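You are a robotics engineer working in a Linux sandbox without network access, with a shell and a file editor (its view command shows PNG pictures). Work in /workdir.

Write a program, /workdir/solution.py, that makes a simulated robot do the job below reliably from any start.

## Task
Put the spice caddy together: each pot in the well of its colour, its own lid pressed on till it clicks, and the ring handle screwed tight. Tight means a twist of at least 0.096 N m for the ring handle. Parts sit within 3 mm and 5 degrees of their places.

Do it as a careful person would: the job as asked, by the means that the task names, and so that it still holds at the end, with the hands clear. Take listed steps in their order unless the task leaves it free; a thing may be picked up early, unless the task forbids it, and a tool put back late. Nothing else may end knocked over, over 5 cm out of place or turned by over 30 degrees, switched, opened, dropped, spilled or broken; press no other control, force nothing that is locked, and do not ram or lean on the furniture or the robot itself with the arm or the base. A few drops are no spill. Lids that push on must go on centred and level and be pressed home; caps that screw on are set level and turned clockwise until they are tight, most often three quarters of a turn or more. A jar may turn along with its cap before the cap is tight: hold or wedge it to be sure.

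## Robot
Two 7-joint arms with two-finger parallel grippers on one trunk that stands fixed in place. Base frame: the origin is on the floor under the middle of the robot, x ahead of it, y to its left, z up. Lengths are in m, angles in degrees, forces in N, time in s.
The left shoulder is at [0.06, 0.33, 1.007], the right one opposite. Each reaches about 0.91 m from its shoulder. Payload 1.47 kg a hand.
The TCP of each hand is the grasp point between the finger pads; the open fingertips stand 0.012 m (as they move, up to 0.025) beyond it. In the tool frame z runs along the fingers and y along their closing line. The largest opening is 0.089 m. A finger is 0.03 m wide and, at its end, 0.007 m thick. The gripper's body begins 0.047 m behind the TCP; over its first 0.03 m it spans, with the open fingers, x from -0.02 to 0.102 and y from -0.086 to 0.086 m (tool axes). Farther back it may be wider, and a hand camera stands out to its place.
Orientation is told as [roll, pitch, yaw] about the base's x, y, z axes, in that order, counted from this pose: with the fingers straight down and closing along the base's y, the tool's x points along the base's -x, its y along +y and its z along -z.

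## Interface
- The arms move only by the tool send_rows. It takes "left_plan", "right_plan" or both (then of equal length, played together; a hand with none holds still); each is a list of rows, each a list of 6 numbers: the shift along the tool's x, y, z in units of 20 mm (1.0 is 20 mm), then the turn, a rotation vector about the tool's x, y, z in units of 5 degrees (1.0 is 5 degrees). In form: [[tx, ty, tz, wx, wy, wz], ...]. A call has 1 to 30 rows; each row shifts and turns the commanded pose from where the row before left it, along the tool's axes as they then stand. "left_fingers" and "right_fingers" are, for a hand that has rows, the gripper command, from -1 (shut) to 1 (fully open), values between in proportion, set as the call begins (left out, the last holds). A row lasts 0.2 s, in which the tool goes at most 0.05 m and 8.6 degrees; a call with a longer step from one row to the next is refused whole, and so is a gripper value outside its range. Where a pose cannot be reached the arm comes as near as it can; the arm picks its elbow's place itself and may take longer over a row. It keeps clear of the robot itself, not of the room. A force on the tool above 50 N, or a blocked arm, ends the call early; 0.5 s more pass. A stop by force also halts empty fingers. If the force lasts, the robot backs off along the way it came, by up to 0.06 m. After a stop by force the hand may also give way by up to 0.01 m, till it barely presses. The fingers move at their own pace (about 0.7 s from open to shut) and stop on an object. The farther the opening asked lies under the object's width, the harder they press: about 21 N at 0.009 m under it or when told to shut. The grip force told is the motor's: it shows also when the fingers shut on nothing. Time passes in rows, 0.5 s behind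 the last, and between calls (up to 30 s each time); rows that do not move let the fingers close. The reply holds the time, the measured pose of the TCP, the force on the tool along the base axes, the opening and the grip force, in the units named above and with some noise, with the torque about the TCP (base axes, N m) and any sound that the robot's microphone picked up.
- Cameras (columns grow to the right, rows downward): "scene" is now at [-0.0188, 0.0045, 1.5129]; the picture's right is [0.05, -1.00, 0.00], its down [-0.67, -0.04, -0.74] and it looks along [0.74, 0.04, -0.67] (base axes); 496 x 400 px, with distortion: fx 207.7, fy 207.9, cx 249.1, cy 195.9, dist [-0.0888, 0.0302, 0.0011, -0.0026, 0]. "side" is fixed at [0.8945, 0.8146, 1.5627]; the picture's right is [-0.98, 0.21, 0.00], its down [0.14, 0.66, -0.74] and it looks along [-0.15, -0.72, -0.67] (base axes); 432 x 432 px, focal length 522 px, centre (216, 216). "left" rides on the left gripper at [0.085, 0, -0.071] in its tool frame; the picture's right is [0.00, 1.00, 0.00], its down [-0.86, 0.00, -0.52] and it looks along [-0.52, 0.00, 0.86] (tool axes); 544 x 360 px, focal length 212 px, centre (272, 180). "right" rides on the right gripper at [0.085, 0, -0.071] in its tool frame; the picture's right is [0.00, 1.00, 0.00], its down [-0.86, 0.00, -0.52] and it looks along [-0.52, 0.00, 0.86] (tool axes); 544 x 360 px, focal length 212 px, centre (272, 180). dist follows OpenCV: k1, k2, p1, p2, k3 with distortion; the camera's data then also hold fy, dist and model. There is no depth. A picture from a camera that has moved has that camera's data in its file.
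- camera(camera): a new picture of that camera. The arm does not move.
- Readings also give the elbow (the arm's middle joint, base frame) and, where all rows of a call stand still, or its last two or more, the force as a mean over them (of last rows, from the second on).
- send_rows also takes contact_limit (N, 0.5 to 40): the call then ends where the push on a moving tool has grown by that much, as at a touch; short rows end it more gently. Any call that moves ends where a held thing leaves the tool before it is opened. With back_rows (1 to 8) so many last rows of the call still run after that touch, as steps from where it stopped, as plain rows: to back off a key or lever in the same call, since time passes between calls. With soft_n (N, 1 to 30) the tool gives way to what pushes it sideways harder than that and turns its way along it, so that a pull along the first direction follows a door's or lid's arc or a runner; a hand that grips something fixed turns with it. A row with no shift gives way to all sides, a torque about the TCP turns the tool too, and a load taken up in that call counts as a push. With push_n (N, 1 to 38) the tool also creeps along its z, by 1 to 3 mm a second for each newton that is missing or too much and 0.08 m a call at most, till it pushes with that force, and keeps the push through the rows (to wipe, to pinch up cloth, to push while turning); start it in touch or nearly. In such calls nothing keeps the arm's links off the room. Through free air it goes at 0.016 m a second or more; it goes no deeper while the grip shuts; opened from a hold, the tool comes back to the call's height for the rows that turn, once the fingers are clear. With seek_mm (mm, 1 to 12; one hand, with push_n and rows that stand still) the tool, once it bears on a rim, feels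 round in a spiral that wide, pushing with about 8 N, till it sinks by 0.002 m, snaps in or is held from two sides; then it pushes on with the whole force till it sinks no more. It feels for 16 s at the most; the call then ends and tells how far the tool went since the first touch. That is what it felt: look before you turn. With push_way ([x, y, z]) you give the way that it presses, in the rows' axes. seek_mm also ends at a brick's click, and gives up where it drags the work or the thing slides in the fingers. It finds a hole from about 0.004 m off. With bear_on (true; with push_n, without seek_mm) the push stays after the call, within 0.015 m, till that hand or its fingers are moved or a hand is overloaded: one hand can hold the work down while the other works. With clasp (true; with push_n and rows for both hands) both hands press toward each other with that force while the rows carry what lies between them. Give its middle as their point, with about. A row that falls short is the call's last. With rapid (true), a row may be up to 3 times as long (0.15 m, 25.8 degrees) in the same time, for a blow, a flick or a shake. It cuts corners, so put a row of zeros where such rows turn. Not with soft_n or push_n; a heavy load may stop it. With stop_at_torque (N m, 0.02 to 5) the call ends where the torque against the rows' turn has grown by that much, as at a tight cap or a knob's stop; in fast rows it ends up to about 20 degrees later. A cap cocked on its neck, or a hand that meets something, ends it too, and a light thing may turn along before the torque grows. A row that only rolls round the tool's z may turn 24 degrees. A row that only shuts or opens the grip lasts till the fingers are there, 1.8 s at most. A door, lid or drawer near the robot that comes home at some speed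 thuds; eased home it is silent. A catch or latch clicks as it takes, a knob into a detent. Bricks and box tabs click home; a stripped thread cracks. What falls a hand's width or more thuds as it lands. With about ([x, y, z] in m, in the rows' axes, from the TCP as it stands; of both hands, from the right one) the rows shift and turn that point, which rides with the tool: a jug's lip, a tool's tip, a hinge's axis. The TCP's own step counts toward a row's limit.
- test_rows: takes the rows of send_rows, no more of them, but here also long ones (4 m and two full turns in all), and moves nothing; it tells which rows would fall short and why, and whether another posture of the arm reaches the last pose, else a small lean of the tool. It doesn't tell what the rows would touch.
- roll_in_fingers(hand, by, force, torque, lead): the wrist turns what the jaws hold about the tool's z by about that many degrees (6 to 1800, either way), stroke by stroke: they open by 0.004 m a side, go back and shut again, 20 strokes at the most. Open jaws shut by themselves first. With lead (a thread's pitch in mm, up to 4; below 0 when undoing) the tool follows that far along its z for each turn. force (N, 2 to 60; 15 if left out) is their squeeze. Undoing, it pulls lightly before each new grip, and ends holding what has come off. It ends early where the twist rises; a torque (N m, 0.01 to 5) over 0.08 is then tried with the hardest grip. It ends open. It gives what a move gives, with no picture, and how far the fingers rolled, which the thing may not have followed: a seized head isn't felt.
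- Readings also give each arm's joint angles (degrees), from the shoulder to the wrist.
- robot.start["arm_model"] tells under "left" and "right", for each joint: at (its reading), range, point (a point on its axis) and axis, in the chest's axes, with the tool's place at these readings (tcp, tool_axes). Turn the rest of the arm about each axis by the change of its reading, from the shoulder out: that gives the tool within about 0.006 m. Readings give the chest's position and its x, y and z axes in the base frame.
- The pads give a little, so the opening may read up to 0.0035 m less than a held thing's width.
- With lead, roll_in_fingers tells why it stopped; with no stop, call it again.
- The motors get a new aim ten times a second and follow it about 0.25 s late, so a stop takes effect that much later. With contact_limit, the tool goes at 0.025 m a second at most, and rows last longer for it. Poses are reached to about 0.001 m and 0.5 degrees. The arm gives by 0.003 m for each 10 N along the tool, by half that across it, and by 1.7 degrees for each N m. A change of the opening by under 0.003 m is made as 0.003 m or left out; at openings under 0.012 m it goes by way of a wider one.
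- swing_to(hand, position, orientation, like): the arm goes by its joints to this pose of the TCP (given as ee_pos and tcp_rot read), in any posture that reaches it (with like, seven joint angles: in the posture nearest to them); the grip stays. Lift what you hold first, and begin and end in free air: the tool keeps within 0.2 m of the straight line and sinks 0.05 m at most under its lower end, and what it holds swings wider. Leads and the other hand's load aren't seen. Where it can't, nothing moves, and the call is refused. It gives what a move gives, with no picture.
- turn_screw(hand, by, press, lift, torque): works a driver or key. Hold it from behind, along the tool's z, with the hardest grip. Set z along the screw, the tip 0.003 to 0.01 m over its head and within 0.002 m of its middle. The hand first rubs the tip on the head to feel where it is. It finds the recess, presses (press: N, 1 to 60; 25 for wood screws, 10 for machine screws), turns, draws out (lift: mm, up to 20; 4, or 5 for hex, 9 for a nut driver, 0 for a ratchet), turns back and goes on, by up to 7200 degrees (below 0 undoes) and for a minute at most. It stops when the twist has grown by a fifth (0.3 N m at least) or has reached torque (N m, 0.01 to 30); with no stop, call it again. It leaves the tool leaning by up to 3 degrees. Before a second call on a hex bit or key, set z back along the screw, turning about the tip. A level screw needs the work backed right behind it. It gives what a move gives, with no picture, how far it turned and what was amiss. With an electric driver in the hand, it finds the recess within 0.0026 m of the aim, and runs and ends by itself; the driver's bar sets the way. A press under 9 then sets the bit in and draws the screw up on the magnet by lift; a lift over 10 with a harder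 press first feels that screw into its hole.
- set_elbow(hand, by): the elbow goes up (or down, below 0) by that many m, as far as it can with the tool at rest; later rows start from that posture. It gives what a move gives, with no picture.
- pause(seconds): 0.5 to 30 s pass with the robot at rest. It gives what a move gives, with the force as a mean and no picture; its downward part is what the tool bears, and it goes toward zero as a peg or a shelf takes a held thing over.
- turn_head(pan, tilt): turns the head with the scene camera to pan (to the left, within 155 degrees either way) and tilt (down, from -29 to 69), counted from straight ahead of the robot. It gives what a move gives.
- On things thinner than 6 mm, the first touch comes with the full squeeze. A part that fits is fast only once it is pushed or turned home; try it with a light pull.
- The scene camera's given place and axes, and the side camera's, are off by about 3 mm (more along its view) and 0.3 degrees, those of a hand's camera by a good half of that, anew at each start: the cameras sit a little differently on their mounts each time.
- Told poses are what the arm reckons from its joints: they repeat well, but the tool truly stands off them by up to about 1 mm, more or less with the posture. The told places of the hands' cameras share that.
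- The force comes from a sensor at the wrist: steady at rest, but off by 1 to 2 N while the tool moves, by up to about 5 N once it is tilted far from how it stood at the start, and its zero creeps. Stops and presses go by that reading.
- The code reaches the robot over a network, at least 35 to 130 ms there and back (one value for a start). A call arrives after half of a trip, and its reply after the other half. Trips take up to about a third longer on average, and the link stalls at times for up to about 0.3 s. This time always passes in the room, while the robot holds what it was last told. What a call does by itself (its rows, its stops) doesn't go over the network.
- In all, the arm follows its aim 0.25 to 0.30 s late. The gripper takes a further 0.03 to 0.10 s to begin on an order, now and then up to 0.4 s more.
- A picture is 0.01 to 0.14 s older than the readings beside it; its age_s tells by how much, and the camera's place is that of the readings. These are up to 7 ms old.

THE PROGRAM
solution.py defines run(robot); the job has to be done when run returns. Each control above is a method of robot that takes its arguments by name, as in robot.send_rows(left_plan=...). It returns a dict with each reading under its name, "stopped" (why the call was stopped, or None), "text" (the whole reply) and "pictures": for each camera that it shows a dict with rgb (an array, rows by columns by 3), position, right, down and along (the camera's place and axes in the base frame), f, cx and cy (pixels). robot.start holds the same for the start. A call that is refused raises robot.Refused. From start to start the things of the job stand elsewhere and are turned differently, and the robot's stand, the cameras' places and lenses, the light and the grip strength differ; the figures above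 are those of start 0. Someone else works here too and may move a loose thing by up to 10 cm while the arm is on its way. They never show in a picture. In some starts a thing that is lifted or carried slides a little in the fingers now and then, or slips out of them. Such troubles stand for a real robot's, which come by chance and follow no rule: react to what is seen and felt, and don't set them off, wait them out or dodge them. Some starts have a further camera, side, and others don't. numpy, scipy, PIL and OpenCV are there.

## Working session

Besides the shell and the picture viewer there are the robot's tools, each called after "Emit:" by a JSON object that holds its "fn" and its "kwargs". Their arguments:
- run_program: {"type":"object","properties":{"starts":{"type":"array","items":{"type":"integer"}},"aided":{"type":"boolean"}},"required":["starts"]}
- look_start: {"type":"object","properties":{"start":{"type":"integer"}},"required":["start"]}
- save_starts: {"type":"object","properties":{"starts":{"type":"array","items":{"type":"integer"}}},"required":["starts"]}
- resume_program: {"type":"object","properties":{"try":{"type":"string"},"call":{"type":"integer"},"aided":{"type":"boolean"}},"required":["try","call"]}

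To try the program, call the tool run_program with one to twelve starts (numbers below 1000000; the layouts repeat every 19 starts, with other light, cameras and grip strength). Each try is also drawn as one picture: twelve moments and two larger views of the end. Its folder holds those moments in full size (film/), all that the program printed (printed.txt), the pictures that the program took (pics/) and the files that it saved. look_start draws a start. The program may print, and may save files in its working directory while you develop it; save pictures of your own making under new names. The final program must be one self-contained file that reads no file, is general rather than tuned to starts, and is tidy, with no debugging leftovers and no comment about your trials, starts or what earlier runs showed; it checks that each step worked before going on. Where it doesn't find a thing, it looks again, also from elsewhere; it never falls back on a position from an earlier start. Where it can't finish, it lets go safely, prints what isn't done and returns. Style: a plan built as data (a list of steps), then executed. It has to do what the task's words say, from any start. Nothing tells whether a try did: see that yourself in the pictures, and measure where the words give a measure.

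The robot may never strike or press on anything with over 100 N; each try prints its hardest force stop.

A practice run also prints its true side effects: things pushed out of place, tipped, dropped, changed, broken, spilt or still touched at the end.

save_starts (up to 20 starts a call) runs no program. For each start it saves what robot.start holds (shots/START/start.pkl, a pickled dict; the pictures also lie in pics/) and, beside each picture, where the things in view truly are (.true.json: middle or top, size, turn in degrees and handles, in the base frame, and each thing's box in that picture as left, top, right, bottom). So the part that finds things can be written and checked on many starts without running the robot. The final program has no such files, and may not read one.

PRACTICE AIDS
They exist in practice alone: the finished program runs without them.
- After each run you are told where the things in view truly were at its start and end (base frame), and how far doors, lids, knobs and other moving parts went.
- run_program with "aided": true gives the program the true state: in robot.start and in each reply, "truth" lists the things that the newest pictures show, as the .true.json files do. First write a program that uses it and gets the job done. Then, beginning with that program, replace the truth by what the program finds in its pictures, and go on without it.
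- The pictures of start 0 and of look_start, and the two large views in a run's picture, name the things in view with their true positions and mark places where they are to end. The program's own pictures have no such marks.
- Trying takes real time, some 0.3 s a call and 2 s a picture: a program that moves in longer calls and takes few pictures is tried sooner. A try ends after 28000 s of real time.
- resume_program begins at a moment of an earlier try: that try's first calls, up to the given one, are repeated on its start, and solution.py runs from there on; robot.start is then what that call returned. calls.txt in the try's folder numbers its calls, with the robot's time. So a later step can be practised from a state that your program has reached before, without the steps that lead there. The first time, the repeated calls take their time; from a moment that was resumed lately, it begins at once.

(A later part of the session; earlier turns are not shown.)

```bash
cd /workdir && cat src/d_job.py
```

```text
# ---------------------------------------------------------------- grips

HOVER = 0.055
STAND_UP_TILT = 56
STROKE = 90
RING_WIDTHS = (0.007, 0.039)                    # between its faces and across its rim
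RING_OPENING = 0.058
RING_TILTS = (20, 26, 32, 38)
TIGHT = 0.15                                    # N m: the least twist that passes, with a margin
YAWS = range(0, 360, 15)


class Grip(NamedTuple):
    pose: Pose                                  # of the tool, in the thing's frame
    width: float                                # what the fingers close on
    opening: float                              # on the way in and out
    cost: float


def corner_grip(corner, R, width):
    """The tool pose that puts the pads' low corner at a point."""
    return Pose(corner - R @ [-0.015, 0, fingertip(width)], R)


def ring_grip(heading, tilt, width):
    R = tool_axes(heading, tilt)
    return Pose(UP * RING_MIDDLE - R[:, 2] * (fingertip(width) - 0.009), R)


def shaft_grip(handle, heading, tilt, roll):
    """Grips a lying handle by the bulge of its shaft, the fingertips just clear of the table."""
    width, opening, bulge = 0.0155, 0.034, handle.pose.place(UP * 0.032)
    R = turn(way(heading), roll) @ tool_axes(heading, tilt)
    slope = np.tan(np.radians(max(tilt, 1)))
    behind = (min(0.007 / slope, 0.03 * np.cos(np.radians(tilt))) - 0.007 * slope) / 2
    pose = corner_grip(bulge - way(heading) * behind, R, width)
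    tips = pose.place([(x, y, fingertip(width)) for x in (-0.015, 0.015) for y in (-0.024, 0.024)])
    across = np.cross(R[:, 1], way(heading))
    pose = pose.shifted(across / across[2] * (bulge[2] - 0.007 - tips[:, 2].min()))
    return Grip(handle.pose.inverse() @ pose, width, opening, abs(roll) / 4 + abs(tilt - 25) / 30)


def grips_for(thing):
    if thing.kind == "handle" and thing.stands:
        return [Grip(ring_grip(heading, tilt, 0.007), 0.007, 0.036, (tilt - 20) / 6)
                for heading, tilt in product((0, 180), RING_TILTS)]
    if thing.kind == "handle":
        direction = bearing(thing.pose.R[:, 2])
        return [shaft_grip(thing, direction + end, tilt, roll)
                for end, tilt, roll in product((0, 180), (0, 12, 25, 35, 45), range(-20, 21, 5))]
    width, opening, behind, height = {"pot": (0.05, 0.064, 0.003, 0.015), "lid": (0.016, 0.04, 0.007, 0.0195)}[thing.kind]
    return [Grip(corner_grip(UP * height - way(heading) * behind, tool_axes(heading, tilt), width), width, opening,
                 (tilt - 31) / 6) for heading, tilt in product(YAWS, (31, 38, 45))]


def stand_up_grip(handle):
    return shaft_grip(handle, bearing(-handle.pose.R[:, 2]), STAND_UP_TILT, 0)._replace(cost=0.0)


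class Move(NamedTuple):
    cost: float
    arm: Arm
    grip: Grip
    goal: Pose                                  # of the thing


# ---------------------------------------------------------------- the job

SURVEY = {"left": [(0.62, 0.12), (0.62, 0.32)], "right": [(0.62, -0.12), (0.62, -0.32)]}


class Job:
    def __init__(self, robot):
        readings = dict(robot.start)
        self.arms = [Arm(robot, side, readings) for side in ("left", "right")]
        self.things = {}                        # by name, as last seen
        self.mounted = set()
        self.room = Room()

    # ---- finding things

    def survey(self, arm, point):
        """Looks down on the table from high above a point and notes what is there."""
        R = tool_axes(0, 28)
        self.travel(arm, Pose(at_height(point, TABLE + 0.40) - R @ CAMERA, R), WIDE)
        view = arm.look()
        self.room.note(view)
        seen = {thing.name: thing for thing in find_things(view) if thing.name not in self.mounted}
        for thing in seen.values():
            self.note(thing)
        return seen

    def note(self, thing):
        """Remembers a thing. What is mounted on the plate goes along with the plate."""
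        if thing.kind == "plate" and "plate" in self.things:
            change = thing.pose @ self.things["plate"].pose.inverse()
            for name in self.mounted:
                self.things[name] = self.things[name].at(change @ self.things[name].pose)
        self.things[thing.name] = thing

    def find(self, name):
        """Looks for a thing, first from near where it was last, then from the other viewpoints."""
        last = self.things[name].pose.p if name in self.things else np.array([0.62, 0.0, TABLE])
        viewpoints = [(arm, point) for arm in self.arms for point in SURVEY[arm.side]]
        for arm, point in sorted(viewpoints, key=lambda v: abs(apart(last[:2], v[1]) - 0.14)):
            seen = self.survey(arm, point)
            if name in seen:
                return seen[name]
        raise Setback(f"the {name} is nowhere to be seen")

    def bulks(self, but=""):
        return np.vstack([np.zeros((0, 4))] + [t.bulk() for name, t in self.things.items() if name != but])

    # ---- choosing how to move a thing

    @staticmethod
    def effort(arm, pose, opening, bulks):
        """How awkward a tool pose is: infinite where it is out of reach or in something's way."""
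        slack = min(arm.slack(pose), arm.slack(pose.raised(HOVER)))
        if slack < 0.006:
            return np.inf
        twist = abs(arm.lean_and_heading(pose)[2] - arm.radial(pose.p))
        clear = clearance(pose.place(hand_points(opening)), bulks)
        if twist > 140 or clear < -0.002:
            return np.inf
        return twist / 60 + max(0.0, 0.025 - slack) / 0.008 + max(0.0, 0.01 - clear) / 0.002

    def choose(self, thing, grips, goals):
        """The easiest way to take a thing to one of the goals; goals(arm, grip) gives (pose, cost) pairs."""
        bulks, best = self.bulks(but=thing.name), None
        starts = [(grip.cost + self.effort(arm, thing.pose @ grip.pose, grip.opening, bulks), arm, grip)
                  for arm, grip in product(self.arms, grips)]
        for cost, arm, grip in sorted(starts, key=lambda start: start[0]):
            if cost >= (best.cost - 0.5 if best else np.inf):
                break
            for goal, extra in goals(arm, grip):
                total = cost + extra + self.effort(arm, goal @ grip.pose, grip.opening, bulks)
                if total < (best.cost if best else np.inf):
                    best = Move(total, arm, grip, goal)
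        return best

    def seat_of(self, thing):
        plate = self.things["plate"]
        if thing.kind == "pot":
            return well_of(plate, thing.colour)
        if thing.kind == "lid":
            return self.things[f"{thing.colour} pot"].pose.place(UP * LID_SEAT)
        return plate.pose.place(UP * THREAD_START)

    def move_to_seat(self, thing):
        seat = self.seat_of(thing)

        def goals(arm, grip):
            if thing.kind != "handle":
                return [(upright(seat, yaw), 0.0) for yaw in YAWS]
            first = upright(seat, arm.radial(seat) + STROKE / 2 - bearing(grip.pose.R[:, 0]))
            last = first.turned(turn(UP, -STROKE), seat)
            return [(first, self.effort(arm, last @ grip.pose, grip.opening, []))]

        return self.choose(thing, grips_for(thing), goals) if thing.stands else None

    def move_to_stopover(self, thing):
        """A move to a bare place on the table from which the thing is easier to take further."""
        spots = self.room.spots(self.bulks(but=thing.name), thing.middle)
        bulks = self.bulks(but=thing.name)
        yaws = YAWS if thing.kind == "handle" else [0]
        onward = [(pose, self.move_to_seat(thing.at(pose)), cost)
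                  for (spot, cost), yaw in product(spots, yaws) for pose in [upright(spot, yaw)]]
        standing = [(pose.turned(turn(UP, yaw), pose.p), cost + move.cost) for pose, move, cost in onward if move
                    for yaw in ([0] if thing.kind == "handle" else YAWS)]
        if thing.stands:
            return self.choose(thing, grips_for(thing), lambda arm, grip: standing)
        move = self.choose(thing, [stand_up_grip(thing)], lambda arm, grip: standing)
        if move:
            return move
        laid = []
        for (spot, cost), yaw in product(spots, YAWS):
            handle = thing.at(lying(spot - way(yaw) * 0.052 + UP * 0.0115, yaw, LYING_SLOPE))
            grip = stand_up_grip(handle)
            laid.append((handle.pose, cost + min(self.effort(arm, handle.pose @ grip.pose, grip.opening, bulks)
                                                 for arm in self.arms)))
        laid = sorted(laid, key=lambda goal: goal[1])[:60]
        return self.choose(thing, grips_for(thing), lambda arm, grip: laid)

    # ---- moving things

    def travel(self, arm, goal, opening=None):
        """Takes the hand to a pose, over whatever is in the way, with the other hand parked."""
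        for other in self.arms:
            if other is not arm and apart(other.aim.p, other.parking.p) > 0.01:
                self.pass_over(other, other.parking)
        self.pass_over(arm, goal, opening)

    def pass_over(self, arm, goal, opening=None):
        points = hand_points(max(arm.opening, opening or 0.0))
        bulks = self.bulks(but=arm.load.name if arm.load else "")
        if arm.load:
            rims = [r * way(a) + UP * z for r, z in OUTLINE[arm.load.kind] for a in range(0, 360, 60)]
            points = np.vstack([points, arm.load.pose.place(rims)])
        bulks = np.vstack([bulks, [0, 0, 9, TABLE + 0.005]])
        for level in np.arange(min(arm.aim.p[2], goal.p[2]), TABLE + 0.35, 0.01):
            ends = [pose.raised(max(0.0, level - pose.p[2])) for pose in (arm.aim, goal)]
            if all(clearance(pose.place(points), bulks) > 0.01 for pose in arm.between(*ends, step=0.015)):
                break
        else:
            ends = []
        arm.glide([*ends, goal], step=0.03 if arm.load else 0.045, opening=opening)

    def pick(self, thing, move):
        arm, grip = move.arm, move.grip
        self.travel(arm, (thing.pose @ grip.pose).raised(HOVER), WIDE)
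        seen = refine(arm.look(), thing)
        if not seen:
            raise Setback(f"the {thing.name} is not where it was")
        self.note(seen)
        pose = seen.pose @ grip.pose
        arm.glide([pose.raised(HOVER - 0.01)], opening=grip.opening)
        if not arm.lower(pose, 8):
            raise Setback(f"the fingers met something on the way to the {thing.name}")
        arm.fingers(0)
        if abs(arm.opening - grip.width) > 0.004:
            raise Setback(f"the fingers did not get the {thing.name}")
        held = arm.pose.inverse() @ seen.pose
        pinched = held.place(grip.pose.p)
        arm.load, arm.taken_at = seen.at(held.shifted([0, -pinched[1], 0])), pose
        arm.glide([pose.raised(0.03)], step=0.015)

    def let_go(self, arm, opening):
        """Opens the fingers and draws them up, clear of the thing."""
        thing = arm.load.at(arm.pose @ arm.load.pose)
        arm.fingers(opening)
        arm.load = None
        self.note(thing)
        arm.glide([arm.aim.raised(HOVER + 0.015 if thing.kind != "handle" else 0.1)])

    def set_down(self, arm, pose):
        """Puts the held thing on the table, with the tool at about the given pose."""
        self.travel(arm, pose.raised(0.015))
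        if not arm.lower(pose.raised(-0.0015), 6, step=0.003) and arm.pose.p[2] > pose.p[2] + 0.008:
            raise Setback(f"something is in the way of the {arm.load.name}")
        self.let_go(arm, 0.064 if arm.load.kind != "lid" else 0.04)

    def aim_at_seat(self, move):
        """Sights the seat and the held thing in one picture. Returns the tool pose that joins the two."""
        arm, goal = move.arm, move.goal
        pose = goal @ arm.load.pose.inverse()
        lift = max(0.025, TABLE + 0.055 - goal.p[2]) if arm.load.kind != "handle" else 0.08
        self.travel(arm, pose.shifted(UP * lift - way(bearing(pose.R[:, 0])) * 0.05))
        view = arm.look()
        if abs(arm.opening - move.grip.width) > 0.004:
            raise Setback(f"the {arm.load.name} has slipped out")
        arm.load = in_hand(view, arm.load)
        plate = refine(view, self.things["plate"], [self.things[name] for name in self.mounted], arm.load)
        if not plate:
            raise Setback("the plate is not where it was")
        self.note(plate)
        if arm.load.kind == "lid":
            pot = refine(view, self.things[f"{arm.load.colour} pot"], [], arm.load)
            if not pot:
                raise Setback(f"the {arm.load.colour} pot is not in its well")
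            self.note(pot)
        return Pose(self.seat_of(arm.load), goal.R) @ arm.load.pose.inverse()

    def insert(self, move):
        """Lowers the held thing into its seat, and feels for the seat if it comes to rest on the edge."""
        arm = move.arm
        pose = self.aim_at_seat(move)
        self.travel(arm, pose.raised(0.016))
        arm.lower(pose.raised(-0.002), 10, step=0.003, still=2)
        if arm.pose.p[2] - pose.p[2] > 0.009:
            raise Setback(f"something is in the way of the {arm.load.name}")
        if arm.pose.p[2] - pose.p[2] > 0.0022:
            arm.send([STILL] * 5, push_n=9, seek_mm=4, push_way=(-arm.aim.R[2]).tolist())
            arm.aim = arm.pose.raised(-0.006)
        if arm.pose.p[2] - pose.p[2] > 0.003:
            raise Setback(f"the {arm.load.name} did not go in")

    def bring(self, name):
        """Takes a part to its seat, by way of a stopover if need be. Returns the move if it arrived."""
        thing = self.find(name)
        if "plate" not in self.things:
            self.find("plate")
        move = self.move_to_seat(thing)
        if move:
            self.pick(thing, move)
            self.insert(move)
            return move
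        move = self.move_to_stopover(thing)
        if not move:
            raise Setback(f"there is no way to take hold of the {name}")
        self.pick(thing, move)
        self.set_down(move.arm, move.goal @ move.arm.load.pose.inverse())
        return None

    # ---- the steps of the plan; each returns whether it is done

    def get_ready(self):
        for arm in self.arms:
            arm.unfold()
        for arm in reversed(self.arms):
            self.survey(arm, SURVEY[arm.side][0])
        return True

    def seat_pot(self, colour):
        move = self.bring(f"{colour} pot")
        if not move:
            return False
        self.let_go(move.arm, move.grip.opening - 0.003)
        return self.confirm(move.arm, f"{colour} pot")

    def close_lid(self, colour):
        for arm in self.arms:
            arm.sounds = ""
        move = self.bring(f"{colour} lid")
        if not move:
            return False
        arm = move.arm
        for force in (18, 24, 30):
            if "snap" not in arm.sounds:
                arm.lower(arm.aim.raised(-0.035), force, step=0.002)
        self.let_go(arm, move.grip.opening)
        return "snap" in arm.sounds and self.confirm(arm, f"{colour} lid")

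    def start_handle(self):
        move = self.bring("handle")
        if not move:
            return False
        arm, axis = move.arm, self.things["plate"].pose.p
        arm.move([arm.aim.turned(turn(UP, -angle), axis) for angle in range(5, STROKE + 1, 5)])
        self.let_go(arm, RING_OPENING)
        return self.confirm(arm, "handle")

    def screw_handle(self):
        """Turns the ring in quarter turns, held by its faces and across its rim by turns, till it is tight."""
        axis = self.things["handle"].pose.p

        def effort(arm, tilt):
            ends = [upright(axis) @ ring_grip(arm.radial(axis) + side, tilt, RING_WIDTHS[0]) for side in (-50, 50)]
            return tilt / 6 + sum(self.effort(arm, pose, RING_OPENING, []) for pose in ends)

        arm, tilt = min(product(self.arms, RING_TILTS), key=lambda choice: effort(*choice))
        last = arm.radial(axis) - STROKE / 2
        for stroke in range(24):
            handle = self.things["handle"]
            ring = bearing(handle.pose.R[:, 0])
            quarters = int((last + STROKE + 15 - ring) // 90)
            width, angle = RING_WIDTHS[quarters % 2], ring + 90 * quarters - last
            grip = ring_grip(90 * quarters, tilt, width)
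            if stroke:
                arm.glide([handle.pose.turned(turn(UP, -angle / 2), axis) @ grip, handle.pose @ grip])
            else:
                self.travel(arm, (handle.pose @ grip).raised(HOVER), RING_OPENING)
                if not arm.lower(handle.pose @ grip, 8):
                    raise Setback("the fingers met something on the way to the ring")
            if self.turn_ring(arm, grip, width, angle) > TIGHT:
                arm.glide([arm.aim.raised(0.07)])
                return True
        return False

    def turn_ring(self, arm, grip, width, angle):
        """One stroke from open fingers to open fingers. Returns the twist that the ring bore at its end."""
        handle = self.things["handle"]
        axis = handle.pose.p
        arm.rest()
        idle = arm.twist(axis)
        arm.fingers(0)
        if abs(arm.opening - width) > 0.004:
            raise Setback("the fingers did not get the ring")
        arc = [arm.aim.turned(turn(UP, -a), axis).raised(-PITCH * a / 360) for a in np.linspace(0, angle, 19)[1:]]
        if not arm.move(arc, stop_at_torque=0.1):
            for _ in range(20):
                arm.move([arm.aim.turned(turn(UP, -1.5), axis)], still=3)
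                if arm.twist(axis) - idle > TIGHT + 0.05:
                    break
        arm.rest()
        loaded = arm.twist(axis)
        turned = wrap(bearing((handle.pose @ grip).R[:, 0]) - bearing(arm.aim.R[:, 0]))
        self.note(handle.at(handle.pose.turned(turn(UP, -turned), axis).raised(-PITCH * turned / 360)))
        arm.fingers(RING_OPENING)
        arm.rest()
        return loaded - arm.twist(axis)

    def confirm(self, arm, name):
        """Checks by eye that a part sits in its seat."""
        arm.fingers(WIDE)
        thing = self.things[name]
        seat = self.seat_of(thing)
        seen = refine(arm.look(), thing.at(upright(seat, bearing(thing.pose.R[:, 0]))))
        if not seen or apart(seen.pose.p, seat) > 0.003:
            return False
        self.note(seen)
        self.mounted.add(name)
        return True

    def recover(self):
        """Puts back what a hand still holds and draws the hands up."""
        for arm in self.arms:
            if arm.load and arm.opening > 0.004:
                arm.glide([arm.aim.raised(0.02)])
                self.set_down(arm, arm.taken_at)
            arm.load = None
            if arm.aim.p[2] < TABLE + 0.2:
                arm.fingers(min(WIDE, arm.opening + 0.02))
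                arm.glide([arm.aim.raised(0.08)])

    def stand_clear(self):
        for arm in self.arms:
            self.pass_over(arm, arm.parking, WIDE)
        return True


class Step(NamedTuple):
    what: str
    action: object
    arguments: tuple = ()
    attempts: int = 5


PLAN = [
    Step("get ready and look over the table", Job.get_ready),
    *(Step(f"put the {colour} pot in its well", Job.seat_pot, (colour,)) for colour in COLOURS),
    *(Step(f"press the {colour} lid on", Job.close_lid, (colour,)) for colour in COLOURS),
    Step("set the ring handle on the stud", Job.start_handle, attempts=8),
    Step("screw the ring handle tight", Job.screw_handle),
    Step("draw the hands back", Job.stand_clear),
]


def carry_out(job, step):
    for _ in range(step.attempts):
        try:
            if step.action(job, *step.arguments):
                return True
        except Setback as setback:
            print(f"{step.what}: {setback}")
            job.recover()
    return False


def run(robot):
    job = Job(robot)
    for index, step in enumerate(PLAN):
        if not carry_out(job, step):
            job.stand_clear()
            print("Not done: " + "; ".join(left.what for left in PLAN[index:]))
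            return
    print("The spice caddy is together.")
```

```bash
cd /workdir && cat dev/logwrap.py dev/truthvision.py dev/mk_aided dev/ds.py dev/vt.py
```

```text
# ------------- development logging
import pickle as _pk, sys as _sys, time as _time, traceback as _tb, builtins as _bi
_log = open('log.txt', 'w')
def LOG(*a): _log.write(' '.join(map(str, a)) + '\n'); _log.flush()
def print(*a): _bi.print(*a); LOG('PRINT', *a)
np.set_printoptions(suppress=True, linewidth=200, precision=4)
def _who():
    f = _sys._getframe(2); out = []
    while f:
        if f.f_code.co_name not in ('call', 'send', 'move', 'run', '_run', 'carry_out', '<module>', 'look', 'pass_over', 'bring') and f.f_globals is globals(): out.append(f.f_code.co_name)
        f = f.f_back
    return '<'.join(out[:3])
class _Spy:
    def __init__(s, r): s.r = r; s.start = r.start; s.Refused = r.Refused; s.n = 0; s.job = None; s.t = _time.process_time()
    def __getattr__(s, name):
        def f(**kw):
            cpu = _time.process_time() - s.t
            rep = getattr(s.r, name)(**kw); s.n += 1; who = _who()
            if name == 'camera':
                p = rep['pictures'][kw['camera']]; p['truth'] = rep.get('truth') or []
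                arm = [a for a in s.job.arms if a.side == kw['camera']][0]
                d = {k: v for k, v in p.items() if k != 'rgb'}; d['png'] = cv2.imencode('.png', np.asarray(p['rgb']))[1]
                T = lambda t: t and (t.kind, t.colour, t.pose.p, t.pose.R)
                d.update(who=who, cam=kw['camera'], opening=arm.opening, tool=tuple(arm.pose), load=T(arm.load), things=[T(t) for t in s.job.things.values()], mounted=set(s.job.mounted), shift=arm.camera_shift)
                _pk.dump(d, open(f'v{s.n:03d}.pkl', 'wb')); LOG(s.n, 'camera', kw['camera'], who, f'cpu={cpu:.1f}' if cpu > .5 else '')
            else:
                h = kw.get('hand') or ('left' if 'left_plan' in kw else 'right')
                extra = [l[:150] for l in rep['text'].split('\n') if not l.startswith(('left_', 'right_', 'chest', 'head', 'clock')) and 'joints allow' not in l]
                opt = {k.replace(h + '_', ''): round(v, 2) for k, v in kw.items() if isinstance(v, (int, float))}
                LOG(s.n, who, h[0], f"t={rep['clock']}", (np.array(rep[h + '_ee_pos']) * 1e3).round(1).tolist(), rep[h + '_tcp_rot'], 'F', rep[h + '_wrist_force'], 'Mz', rep[h + '_moment'][2], 'o', rep[h + '_opening'], opt or '', extra or '', f'cpu={cpu:.1f}' if cpu > .5 else '')
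            s.t = _time.process_time()
            return rep
        return f
_Job_init = Job.__init__
def _init(self, robot): _Job_init(self, robot); robot.job = self
Job.__init__ = _init
_carry = carry_out
def carry_out(job, step): LOG('=====', step.what); return _carry(job, step)
_run = run
def run(robot):
    try: _run(_Spy(robot))
    except Exception: LOG(_tb.format_exc()); raise
class View:
    def __init__(s, picture, opening, shift): s.truth = picture['truth']
def from_truth(t):
    n = t['name']; c = np.array(t['centre'], float); w = n.split()
    if n == 'caddy plate': return Thing('plate', '', upright(at_height(c, TABLE), t['yaw'] + 45))
    if n == 'ring handle':
        if t['tilt'] < 20: return Thing('handle', '', upright(c - UP * .052, t['yaw']))
        P = lying(c, t['yaw'] - 90, t['tilt'] - 90); return Thing('handle', '', P.shifted(-P.R[:, 2] * .052))
    if t.get('tilt', 99) > 20: return None
    if n.endswith('spice pot'): return Thing('pot', w[0], upright(c - UP * .02))
    if n.endswith('pot lid'): return Thing('lid', w[0], upright(c - UP * .019))
def find_things(view): return [x for x in map(from_truth, view.truth) if x]
def refine(view, thing, others=(), load=None):
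    for t in find_things(view):
        if t.name == thing.name and apart(t.middle, thing.middle) < .015:
            return t if t.kind in ('plate', 'handle') else t.at(Pose(t.pose.p, thing.pose.R))
def in_hand(view, load): return load
class Room:
    def __init__(s): s.places = []
    def note(s, view):
        for t in find_things(view):
            if t.kind == 'lid' and t.pose.p[2] < .752 and all(apart(t.pose.p, q) > .02 for q in s.places): s.places.append(at_height(t.pose.p, TABLE))
    def spots(s, bulks, near):
        c = s.places + [(a + b) / 2 for i, a in enumerate(s.places) for b in s.places[:i]]
        return [(p, apart(p, near) / .2) for p in c if p[0] > .555 and clearance(p[None], bulks) > .06]

cd /workdir; cat src/a_base.py dev/truthvision.py src/c_arm.py src/d_job.py dev/logwrap.py > solution.py; python3 -m py_compile solution.py
import sys, glob, pickle, os, cv2, numpy as np
np.set_printoptions(suppress=True, linewidth=200, precision=4)
def load(path):
    d = pickle.load(open(path, 'rb')); d['rgb'] = cv2.imdecode(d['png'], -1); d['path'] = path; return d
def P(run, n): return load(glob.glob(f'runs/{run}/v{n:03d}.pkl')[0])
def files(pat): return sorted(glob.glob(f'runs/{pat}/v*.pkl'))
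def grid(ims, n):
    h = max(i.shape[0] for i in ims); w = max(i.shape[1] for i in ims)
    ims = [cv2.copyMakeBorder(i, 0, h - i.shape[0], 0, w - i.shape[1], 0) for i in ims]
    while len(ims) % n: ims.append(np.zeros_like(ims[0]))
    return np.vstack([np.hstack(ims[i:i + n]) for i in range(0, len(ims), n)])
def bgr(d, k=1, box=None):
    im = np.ascontiguousarray(d['rgb'][:, :, ::-1])
    if box: im = im[box[1]:box[3], box[0]:box[2]]
    im = cv2.resize(im, None, fx=k, fy=k, interpolation=cv2.INTER_CUBIC)
    cv2.putText(im, d['path'][5:-4].replace('start', ''), (3, 14), 0, .45, (0, 255, 255), 1); return im
if __name__ == '__main__':
    ims = [bgr(load(f), float(sys.argv[1])) for a in sys.argv[3:] for f in sorted(glob.glob(f'runs/{a}.pkl'))]
    cv2.imwrite('dev/m.png', grid(ims, int(sys.argv[2])))
import sys; sys.path.insert(0,'dev')
from ds import *
import time
exec(open('src/a_base.py').read()); exec(open('src/b_vision.py').read())
_t=open('dev/truthvision.py').read(); exec(_t[_t.index('def from_truth'):_t.index('def find_things')])
def mk(d, shift=None):
    return View(d, Pose(*d['tool']), d['opening'], np.zeros(3) if shift is None else shift)
def truths(d): return {t.name:t for t in map(from_truth,d['truth']) if t}
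def TH(t): return t and Thing(t[0],t[1],Pose(t[2],t[3]))
_cal={}
def cal(run,cam):
    if (run,cam) not in _cal:
        p=f'{run}/cal_{cam}.npy'
        if not os.path.exists(p):
            S=[camera_error(mk(d),d['opening']) for d in map(load,sorted(glob.glob(run+'/v*.pkl'))) if d['cam']==cam and d['opening']>.087 and not d['who'].startswith('survey')]
            np.save(p,np.median(S,axis=0) if S else np.zeros(3))
        _cal[run,cam]=np.load(p)
    return _cal[run,cam]
def mkc(d): return mk(d,cal(os.path.dirname(d['path']),d['cam']))
def draw(v,things,others=(),box=None,k=1,tag=''):
    im=np.ascontiguousarray(v.rgb[:,:,::-1].clip(0,255).astype(np.uint8)); im[~v.free]=im[~v.free]//2+np.uint8([60,0,0])
    if k!=1: im=cv2.resize(im,None,fx=k,fy=k)
    for t in things:
        p,a=edges_of(t,v.eye); s=v.shows(p,t,[*things,*others])
        for u in v.project(p[s]): cv2.circle(im,(int(u[0]*k),int(u[1]*k)),1,(255,0,255),-1) if k>=1 else im.__setitem__((min(max(int(u[1]*k),0),im.shape[0]-1),min(max(int(u[0]*k),0),im.shape[1]-1)),(255,0,255))
    if box is not None:
        c,h=(v.project(box[0])*k).astype(int),int(box[1]*k); im=cv2.copyMakeBorder(im,h,h,h,h,0)[max(c[1],0):max(c[1],0)+2*h,max(c[0],0):max(c[0],0)+2*h].copy()
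    cv2.putText(im,tag,(3,14),0,.45,(0,255,255),1); return im
```

View /workdir/start0/pics/000_side.png

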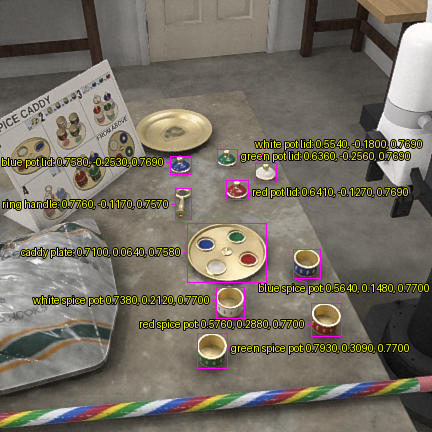

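```bash
cd /workdir && ls runs/015_start0 | head -30; sed -n 1,40p runs/015_start0/log.txt | cut -c1-260; grep -n "=====" runs/015_start0/log.txt; cat dev/ev.py dev/evf.py
```

```text
cal_left.npy
cal_right.npy
calls.txt
film
film.png
log.txt
pics
printed.txt
solution.py
v006.pkl
v009.pkl
v011.pkl
v014.pkl
v020.pkl
v026.pkl
v030.pkl
v032.pkl
v038.pkl
v044.pkl
v046.pkl
v048.pkl
v054.pkl
v060.pkl
v062.pkl
v064.pkl
v070.pkl
v076.pkl
v079.pkl
v081.pkl
v087.pkl
===== get ready and look over the table
1 glide<unfold<get_ready l t=1.2 [466.3, 206.0, 1080.0] [0.2, -0.2, 0.0] F [-0.1, 0.3, -0.2] Mz 0.0 o 0.0887 {'fingers': 1.0}  
2 unfold<get_ready l t=4.6 [469.6, 440.5, 1069.9] [0.0, 31.0, 179.8] F [0.0, 0.6, -0.2] Mz -0.04 o 0.0887   
3 glide<unfold<get_ready r t=5.6 [458.7, -657.9, 1079.9] [-0.1, 0.0, 0.1] F [-0.3, -0.1, -0.2] Mz 0.0 o 0.0887 {'fingers': 1.0}  
4 unfold<get_ready r t=9.6 [469.8, -440.1, 1070.0] [0.0, 30.9, 179.8] F [0.0, 0.0, 0.0] Mz 0.01 o 0.0887   
5 glide<travel<survey r t=12.4 [578.2, -119.6, 1047.9] [0.2, 27.9, -179.9] F [0.0, -0.3, -0.3] Mz 0.03 o 0.0887 {'fingers': 1.0}  
6 camera right survey<get_ready 
7 glide<travel<survey r t=15.3 [469.4, -440.4, 1069.7] [-0.1, 31.0, 179.8] F [0.2, -0.3, -0.4] Mz 0.03 o 0.0887   
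8 glide<travel<survey l t=18.2 [578.2, 119.4, 1048.0] [0.1, 28.0, -179.8] F [0.0, 0.5, 0.0] Mz -0.04 o 0.0887 {'fingers': 1.0}  
9 camera left survey<get_ready 
===== put the blue pot in its well
10 glide<travel<survey l t=20.5 [577.8, 320.0, 1047.4] [0.0, 27.9, -180.0] F [0.0, 0.4, 0.0] Mz -0.03 o 0.0887 {'fingers': 1.0}  
11 camera left survey<find<seat_pot 
12 glide<travel<pick l t=22.6 [470.2, 440.1, 1070.3] [0.1, 30.9, 180.0] F [0.3, 0.6, -0.2] Mz -0.03 o 0.0887   
13 glide<travel<pick r t=26.9 [562.0, 147.2, 846.7] [0.0, 31.0, -134.9] F [0.2, 0.0, 0.0] Mz 0.02 o 0.0887 {'fingers': 1.0}  
14 camera right pick<seat_pot 
15 glide<pick<seat_pot r t=28.1 [562.3, 147.2, 838.0] [0.0, 31.1, -134.9] F [0.1, -0.2, 0.1] Mz 0.02 o 0.064 {'fingers': 0.44}  
16 lower<pick<seat_pot r t=30.7 [562.8, 147.2, 792.0] [0.0, 31.1, -134.9] F [0.0, -0.2, 0.1] Mz 0.02 o 0.064 {'contact_limit': 8}  
17 fingers<pick<seat_pot r t=32.3 [562.7, 147.2, 792.0] [0.0, 31.1, -134.9] F [0.3, -0.1, 0.2] Mz 0.03 o 0.0503 {'fingers': -1.0}  
18 glide<pick<seat_pot r t=33.7 [563.1, 147.2, 822.4] [-0.1, 31.1, -134.9] F [0.1, -0.3, -1.8] Mz 0.03 o 0.0503   
19 glide<travel<aim_at_seat r t=36.3 [699.3, 20.3, 847.3] [0.1, 31.1, -165.0] F [0.3, 0.0, -2.1] Mz 0.02 o 0.0503   
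20 camera right aim_at_seat<insert<seat_pot 
21 glide<travel<insert r t=38.3 [748.2, 32.7, 811.6] [0.1, 31.1, -164.9] F [0.2, -0.3, -2.2] Mz 0.03 o 0.0503   
22 lower<insert<seat_pot r t=40.6 [748.4, 33.7, 795.9] [0.1, 31.2, -164.9] F [-0.8, -0.6, 0.6] Mz 0.02 o 0.0503 {'contact_limit': 10}  
23 fingers<let_go<seat_pot r t=41.7 [748.3, 33.6, 795.1] [0.1, 31.2, -164.9] F [0.0, 0.0, -0.3] Mz 0.02 o 0.0612 {'fingers': 0.37}  
24 glide<let_go<seat_pot r t=43.0 [747.7, 33.0, 865.1] [0.1, 31.2, -165.0] F [0.3, -0.4, -0.3] Mz 0.04 o 0.0608   
25 fingers<confirm<seat_pot r t=44.2 [747.7, 33.0, 865.0] [0.1, 31.2, -165.0] F [0.2, -0.5, -0.2] Mz 0.05 o 0.0887 {'fingers': 1.0}  
26 camera right confirm<seat_pot 
===== put the white pot in its well
27 glide<travel<survey r t=48.4 [471.8, -441.3, 1069.7] [-0.2, 31.1, -179.7] F [0.4, -0.3, -0.1] Mz 0.04 o 0.0887   
28 glide<travel<survey r t=49.4 [469.8, -440.0, 1069.3] [-0.2, 31.1, 179.8] F [0.4, -0.5, -0.2] Mz 0.05 o 0.0887   
29 glide<travel<survey l t=52.2 [578.2, 120.0, 1047.6] [-0.1, 28.1, 179.7] F [-0.2, 0.5, -0.3] Mz -0.03 o 0.0887 {'fingers': 1.0}  
30 camera left survey<find<seat_pot 
31 glide<travel<pick l t=55.0 [735.6, 212.8, 847.0] [0.1, 31.2, 165.3] F [-0.1, 0.7, -0.1] Mz -0.04 o 0.0887 {'fingers': 1.0}  
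32 camera left pick<seat_pot 
33 glide<pick<seat_pot l t=56.1 [736.2, 212.6, 837.6] [0.1, 31.2, 165.3] F [0.1, 0.6, 0.3] Mz -0.04 o 0.064 {'fingers': 0.44}  
34 lower<pick<seat_pot l t=58.8 [736.8, 212.6, 792.6] [-0.3, 31.0, 164.5] F [0.3, 0.7, 0.2] Mz -0.05 o 0.064 {'contact_limit': 8}  
35 fingers<pick<seat_pot l t=60.4 [736.7, 212.3, 792.8] [-0.3, 31.1, 164.5] F [0.0, 0.5, 0.2] Mz -0.03 o 0.0503 {'fingers': -1.0}  
36 glide<pick<seat_pot l t=61.8 [736.7, 212.5, 822.3] [-0.3, 31.0, 164.5] F [0.1, 0.5, -1.7] Mz -0.04 o 0.0503   
37 glide<travel<aim_at_seat l t=64.5 [716.5, 148.1, 848.2] [0.0, 30.9, 119.7] F [0.4, 0.0, -2.0] Mz -0.02 o 0.0503   
1:===== get ready and look over the table
11:===== put the blue pot in its well
29:===== put the white pot in its well
48:===== put the red pot in its well
65:===== put the green pot in its well
82:===== press the blue lid on
102:===== press the white lid on
123:===== press the red lid on
155:===== press the green lid on
176:===== set the ring handle on the stud
208:===== screw the ring handle tight
325:===== draw the hands back
exec(open('dev/vt.py').read())
rng=np.random.default_rng(0); R={}
def rec(key,f,t,true,s,v):
    h=v.tool.R[:,0]*[1,1,0]; h/=np.linalg.norm(h); e=(t.middle-true.middle)*1e3
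    a=wrap(bearing(t.pose.R[:,0])-bearing(true.pose.R[:,0])) if t.kind in('plate','handle') else 0
    R.setdefault(key,[]).append((f,e@h,e@np.cross(UP,h),e[2],a,s)); return e
def jig(t,k=.004,a=4): return t.at(t.pose.turned(turn(UP,rng.uniform(-a,a)),t.middle).shifted([*rng.uniform(-k,k,2),0]))
for f in files(sys.argv[1]):
    d=load(f); who=d['who'].split('<')[0]
    if who=='survey': continue
    v=mkc(d); T=truths(d); L=TH(d['load']); O=list(T.values())
    if who in('pick','confirm'):
        t=min((t for t in O if t.kind!='plate'),key=lambda t:apart(t.middle,v.tool.p)-(.01 if t.kind=='lid' else 0))
        r,s=fit(v,[jig(t)],O,spin=6*(t.kind=='handle')); rec((who,t.kind,t.stands),f,r,t,s,v)
    if who in('aim_at_seat','confirm'):
        t=T['plate']; r,s=fit(v,[jig(t)],O,spin=6); ep=rec((who,'plate',L.kind if L else ''),f,r,t,s,v)
    if who=='aim_at_seat' and L.name in T:
        t=L.at(v.tool@L.pose); r,s=fit(v,[t],[],reach=.003,rise=.008); el=rec(('held',t.kind),f,r,T[L.name],s,v)
        if L.kind=='lid':
            t=T[L.colour+' pot']; r,s=fit(v,[jig(t,.002)],O,reach=.003); ep=rec((who,'pot'),f,r,t,s,v)
        R.setdefault(('rel',L.kind),[]).append((f,*(np.array(R['held',L.kind][-1][1:])-R[(who,'pot') if L.kind=='lid' else (who,'plate',L.kind)][-1][1:])))
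for k,x in sorted(R.items(),key=str):
    a=np.array([r[1:] for r in x]); w=np.hypot(a[:,0],a[:,1]).argmax(); m=a[:,4].argmin()
    print(k,len(a),'mean',a[:,:4].mean(0).round(1),'sd',a[:,:4].std(0).round(1),'worst',x[w][0][9:-4],a[w].round(1),'score %.2f min %.2f'%(a[:,4].mean(),a[m,4]),x[m][0][9:-4])
exec(open('dev/vt.py').read())
S={}; tt=[]
for f in files(sys.argv[1]):
    d=load(f)
    if not d['who'].startswith('survey'): continue
    v=mkc(d); T=truths(d); DEBUG.clear(); t0=time.time(); F=find_things(v,{t[0]:TH(t) for t in d['things'] if t[0]=='plate' and len(sys.argv)<3},d['mounted']); tt.append(time.time()-t0); out=[]
    for t,m in DEBUG:
        ok=any(x.kind==t.kind and apart(x.middle,t.middle)<.008 for x in T.values()); S.setdefault((t.kind,ok),[]).append(round(float(m),2))
        if not ok and m>.38: out.append(f'ghost {t.kind} {t.middle[:2].round(2)} {m:.2f}')
    for n,t in F.items():
        if n not in T or apart(t.middle,T[n].middle)>.006 or (t.kind=='plate' and abs(wrap(bearing(t.pose.R[:,0])-bearing(T[n].pose.R[:,0])))>4) or t.pose.R[:,2]@T[n].pose.R[:,2]<.99: out.append(f'WRONG {n} {t.middle[:2].round(3)} '+str([round(float(m),2) for x,m in DEBUG if apart(x.middle,t.middle)<.001]))
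    for n,t in T.items():
        u=v.project(t.middle)/2
        if n not in F and n not in d['mounted'] and 22<u[0]<522 and 20<u[1] and v.read(v.free,t.middle) and not(t.kind=='pot' and apart(t.middle,v.eye)<.19): out.append(f'miss {n}{"" if t.stands^(t.kind=="handle") else " (odd)"} {u.round()}')
    out=[o for o in out if 'odd' not in o]
    if out: print(f[5:-4],out)
print('time',np.mean(tt).round(2),len(tt))
for k,x in sorted(S.items()): print(k,len(x),sorted(x)[:12] if k[1] else sorted(x)[-12:])
```

```bash
cd /workdir && sed -n 86,101p runs/015_start0/log.txt | cut -c1-290; sed -n 176,222p runs/015_start0/log.txt | cut -c1-250
```

```text
80 glide<travel<pick r t=127.0 [751.2, -253.2, 854.0] [0.0, 30.8, -179.9] F [0.4, -0.7, 0.1] Mz 0.07 o 0.0887 {'fingers': 1.0}  
81 camera right pick<close_lid 
82 glide<pick<close_lid r t=128.7 [751.0, -253.3, 844.1] [0.0, 31.3, -179.9] F [0.3, -0.6, 0.0] Mz 0.06 o 0.0395 {'fingers': -0.1}  
83 lower<pick<close_lid r t=131.5 [751.2, -253.0, 799.2] [0.0, 30.8, -179.9] F [0.7, -0.4, -0.3] Mz 0.04 o 0.0395 {'contact_limit': 8}  
84 fingers<pick<close_lid r t=132.7 [751.0, -252.7, 798.7] [0.1, 30.7, -179.8] F [0.4, -0.6, -0.4] Mz 0.07 o 0.016 {'fingers': -1.0}  
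85 glide<pick<close_lid r t=134.1 [751.1, -252.9, 828.8] [0.1, 30.7, -179.9] F [0.4, -0.5, -1.3] Mz 0.04 o 0.016   
86 glide<travel<aim_at_seat r t=137.2 [701.3, 4.5, 862.7] [0.2, 30.7, -149.7] F [0.5, -0.3, -1.3] Mz 0.05 o 0.016   
87 camera right aim_at_seat<insert<close_lid 
88 glide<travel<insert r t=138.9 [744.2, 29.8, 853.5] [0.2, 30.7, -149.8] F [0.4, -0.3, -1.2] Mz 0.05 o 0.016   
89 lower<insert<close_lid r t=141.4 [744.2, 29.8, 837.8] [0.0, 30.9, -149.8] F [-0.2, 0.4, 2.6] Mz 0.09 o 0.016 {'contact_limit': 10}  
90 lower<close_lid r t=144.3 [746.4, 31.1, 836.1] [-0.1, 31.8, -149.8] F [-1.3, -1.2, 1.0] Mz 0.09 o 0.016 {'contact_limit': 18} ['heard: snap', "stopped in row 12 (right hand): the force on the tool changed by as much as was asked; the commanded pose now lies on the row's line, as far alo
91 fingers<let_go<close_lid r t=145.6 [747.4, 31.8, 835.8] [0.0, 31.8, -149.8] F [0.2, -0.7, 0.2] Mz 0.08 o 0.0405 {'fingers': -0.1}  
92 glide<let_go<close_lid r t=146.8 [745.8, 30.9, 905.2] [0.0, 31.8, -149.8] F [0.5, -0.6, -0.3] Mz 0.07 o 0.0401   
93 glide<let_go<close_lid r t=147.8 [744.1, 29.2, 905.9] [0.3, 30.8, -149.6] F [0.2, -0.8, -0.5] Mz 0.07 o 0.0405   
94 fingers<confirm<close_lid r t=149.1 [744.3, 28.9, 906.3] [0.3, 30.9, -149.6] F [0.2, -0.8, -0.4] Mz 0.08 o 0.0887 {'fingers': 1.0}  
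95 camera right confirm<close_lid 
===== set the ring handle on the stud
166 glide<travel<survey l t=278.2 [470.3, 439.4, 1070.1] [-0.1, 30.9, 179.7] F [0.0, 0.5, 0.7] Mz -0.03 o 0.0887   
167 glide<travel<survey r t=281.1 [577.8, -118.9, 1047.4] [-0.3, 27.9, 180.0] F [0.3, -0.6, -0.1] Mz 0.05 o 0.0887 {'fingers': 1.0}  
168 camera right survey<find<start_handle 
169 glide<travel<pick r t=286.0 [778.8, -106.9, 834.0] [0.1, 55.8, -103.0] F [0.2, -0.9, 0.6] Mz 0.07 o 0.0887 {'fingers': 1.0}  cpu=1.2
170 camera right pick<start_handle 
171 glide<pick<start_handle r t=287.1 [778.0, -106.6, 823.7] [-0.1, 55.9, -103.0] F [0.1, -1.0, 0.4] Mz 0.05 o 0.0336 {'fingers': -0.24}  
172 lower<pick<start_handle r t=289.8 [778.0, -106.9, 778.7] [0.0, 55.9, -103.0] F [0.2, -0.7, 0.4] Mz 0.06 o 0.0336 {'contact_limit': 8}  
173 fingers<pick<start_handle r t=291.0 [777.9, -107.0, 778.7] [-0.1, 56.0, -103.0] F [0.1, -0.8, 0.9] Mz 0.08 o 0.0148 {'fingers': -1.0}  
174 glide<pick<start_handle r t=292.4 [777.4, -107.2, 808.1] [-0.1, 55.9, -103.1] F [0.1, -0.7, -0.7] Mz 0.04 o 0.0148   
175 glide<travel<set_down r t=296.1 [605.3, -199.6, 804.7] [-0.2, -39.0, -119.8] F [-0.2, -1.1, -0.7] Mz -0.05 o 0.0148   
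176 lower<set_down<start_handle r t=297.9 [605.1, -199.8, 789.8] [-0.2, -39.1, -119.9] F [-1.6, -1.1, 2.7] Mz -0.04 o 0.0148 {'contact_limit': 6}  
177 fingers<let_go<set_down r t=299.1 [605.0, -199.9, 788.3] [-0.2, -39.2, -119.9] F [-0.2, -1.0, -0.1] Mz -0.05 o 0.064 {'fingers': 0.44}  
178 glide<let_go<set_down r t=300.6 [605.0, -200.5, 889.4] [0.0, -38.9, -119.9] F [0.0, -0.9, 0.2] Mz -0.06 o 0.064   
179 glide<travel<survey r t=304.2 [577.8, -320.2, 1047.4] [0.2, 28.1, -179.9] F [0.2, -0.6, 0.1] Mz 0.05 o 0.0887 {'fingers': 1.0}  
180 camera right survey<find<start_handle 
181 glide<travel<pick r t=306.4 [469.8, -440.5, 1069.3] [-0.3, 31.1, 179.8] F [-0.1, -0.9, 0.2] Mz 0.08 o 0.0887   
182 glide<travel<pick l t=310.8 [589.4, -214.5, 905.3] [-0.1, 20.1, 149.8] F [0.1, 0.3, 0.4] Mz -0.01 o 0.0887 {'fingers': 1.0}  
183 camera left pick<start_handle 
184 glide<pick<start_handle l t=312.5 [589.7, -214.6, 895.2] [-0.1, 20.2, 149.8] F [0.0, 0.6, 0.3] Mz -0.03 o 0.0365 {'fingers': -0.19}  
185 lower<pick<start_handle l t=315.1 [588.5, -214.2, 849.9] [-0.1, 20.1, 149.8] F [-0.1, 0.0, 0.3] Mz 0.0 o 0.0365 {'contact_limit': 8}  
186 fingers<pick<start_handle l t=316.3 [588.5, -214.1, 850.0] [-0.1, 20.1, 150.3] F [-0.4, 0.1, 0.3] Mz -0.01 o 0.0065 {'fingers': -1.0}  
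187 glide<pick<start_handle l t=317.8 [588.7, -213.7, 880.7] [-0.1, 20.1, 150.3] F [0.0, 0.6, -0.9] Mz -0.02 o 0.0065   
188 glide<travel<aim_at_seat l t=321.0 [658.0, 41.9, 943.0] [-0.4, 20.1, -157.0] F [-0.5, 0.8, -0.8] Mz -0.05 o 0.0065   
189 camera left aim_at_seat<insert<start_handle 
190 glide<travel<insert l t=322.9 [703.5, 61.4, 878.9] [-0.2, 19.9, -156.9] F [-0.3, 0.5, -0.9] Mz -0.02 o 0.0065   
191 lower<insert<start_handle l t=325.2 [703.5, 59.9, 862.6] [0.0, 19.8, -157.0] F [-1.4, -2.0, 2.4] Mz -0.05 o 0.0065 {'contact_limit': 10}  
192 start_handle l t=329.4 [707.1, 69.4, 862.6] [-0.2, 20.0, 113.0] F [3.4, -0.6, 2.6] Mz 0.03 o 0.0065   
193 fingers<let_go<start_handle l t=331.5 [706.8, 69.5, 863.0] [-0.1, 20.0, 113.0] F [0.1, 0.2, 0.2] Mz 0.0 o 0.058 {'fingers': 0.3}  
194 glide<let_go<start_handle l t=332.9 [707.0, 69.9, 961.0] [-0.1, 20.0, 113.1] F [0.1, 0.3, 0.3] Mz -0.01 o 0.0576   
195 fingers<confirm<start_handle l t=333.9 [707.0, 69.8, 961.0] [-0.1, 20.0, 113.1] F [0.4, 0.0, 0.1] Mz -0.02 o 0.0887 {'fingers': 1.0}  
196 camera left confirm<start_handle 
===== screw the ring handle tight
197 glide<travel<screw_handle l t=338.1 [704.6, 61.3, 917.6] [0.3, 20.1, -157.1] F [-0.4, 0.4, 0.2] Mz -0.03 o 0.058 {'fingers': 0.3}  
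198 lower<screw_handle l t=341.1 [705.3, 61.7, 862.5] [0.3, 20.1, -157.1] F [-0.1, 0.7, 0.3] Mz -0.03 o 0.0576 {'contact_limit': 8}  
199 rest<turn_ring<screw_handle l t=342.3 [705.3, 61.7, 862.7] [0.3, 20.1, -157.1] F [0.0, 0.9, 0.3] Mz -0.03 o 0.0576   
200 fingers<turn_ring<screw_handle l t=343.6 [705.5, 61.1, 863.1] [0.5, 20.1, -157.1] F [0.8, -0.9, 1.0] Mz -0.06 o 0.0388 {'fingers': -1.0}  
201 turn_ring<screw_handle l t=347.8 [708.0, 67.5, 862.5] [-0.2, 20.5, 112.6] F [3.2, -3.2, 1.3] Mz -0.01 o 0.0388 {'stop_at_torque': 0.1}  
202 rest<turn_ring<screw_handle l t=349.1 [708.0, 67.6, 862.5] [-0.2, 20.5, 112.6] F [3.1, -3.2, 1.1] Mz 0.0 o 0.0388   
203 fingers<turn_ring<screw_handle l t=350.5 [708.0, 67.6, 862.4] [-0.2, 20.5, 112.5] F [0.3, 0.3, 0.5] Mz -0.03 o 0.058 {'fingers': 0.3}  
204 rest<turn_ring<screw_handle l t=351.7 [708.1, 67.5, 862.5] [-0.2, 20.5, 112.5] F [0.4, 0.2, 0.7] Mz -0.03 o 0.058   
205 glide<screw_handle l t=355.0 [704.7, 62.4, 863.7] [0.1, 20.1, -157.2] F [-0.2, 0.6, 0.5] Mz -0.04 o 0.058   
206 rest<turn_ring<screw_handle l t=356.2 [704.7, 62.4, 863.6] [0.1, 20.0, -157.3] F [-0.4, 0.5, 0.4] Mz -0.04 o 0.058   
207 fingers<turn_ring<screw_handle l t=357.4 [704.9, 61.5, 863.6] [0.2, 20.0, -157.3] F [1.2, -1.8, 0.7] Mz -0.04 o 0.0065 {'fingers': -1.0}  
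208 turn_ring<screw_handle l t=361.7 [707.6, 68.3, 863.6] [-0.1, 20.1, 112.7] F [2.1, -3.2, 0.4] Mz 0.02 o 0.0065 {'stop_at_torque': 0.1}  
209 rest<turn_ring<screw_handle l t=362.9 [707.6, 68.4, 863.6] [-0.1, 20.1, 112.7] F [2.2, -3.6, 0.3] Mz 0.02 o 0.0065   
210 fingers<turn_ring<screw_handle l t=364.6 [707.8, 68.0, 863.4] [-0.1, 20.1, 112.8] F [0.2, 0.6, 0.2] Mz -0.03 o 0.0576 {'fingers': 0.3}  
```

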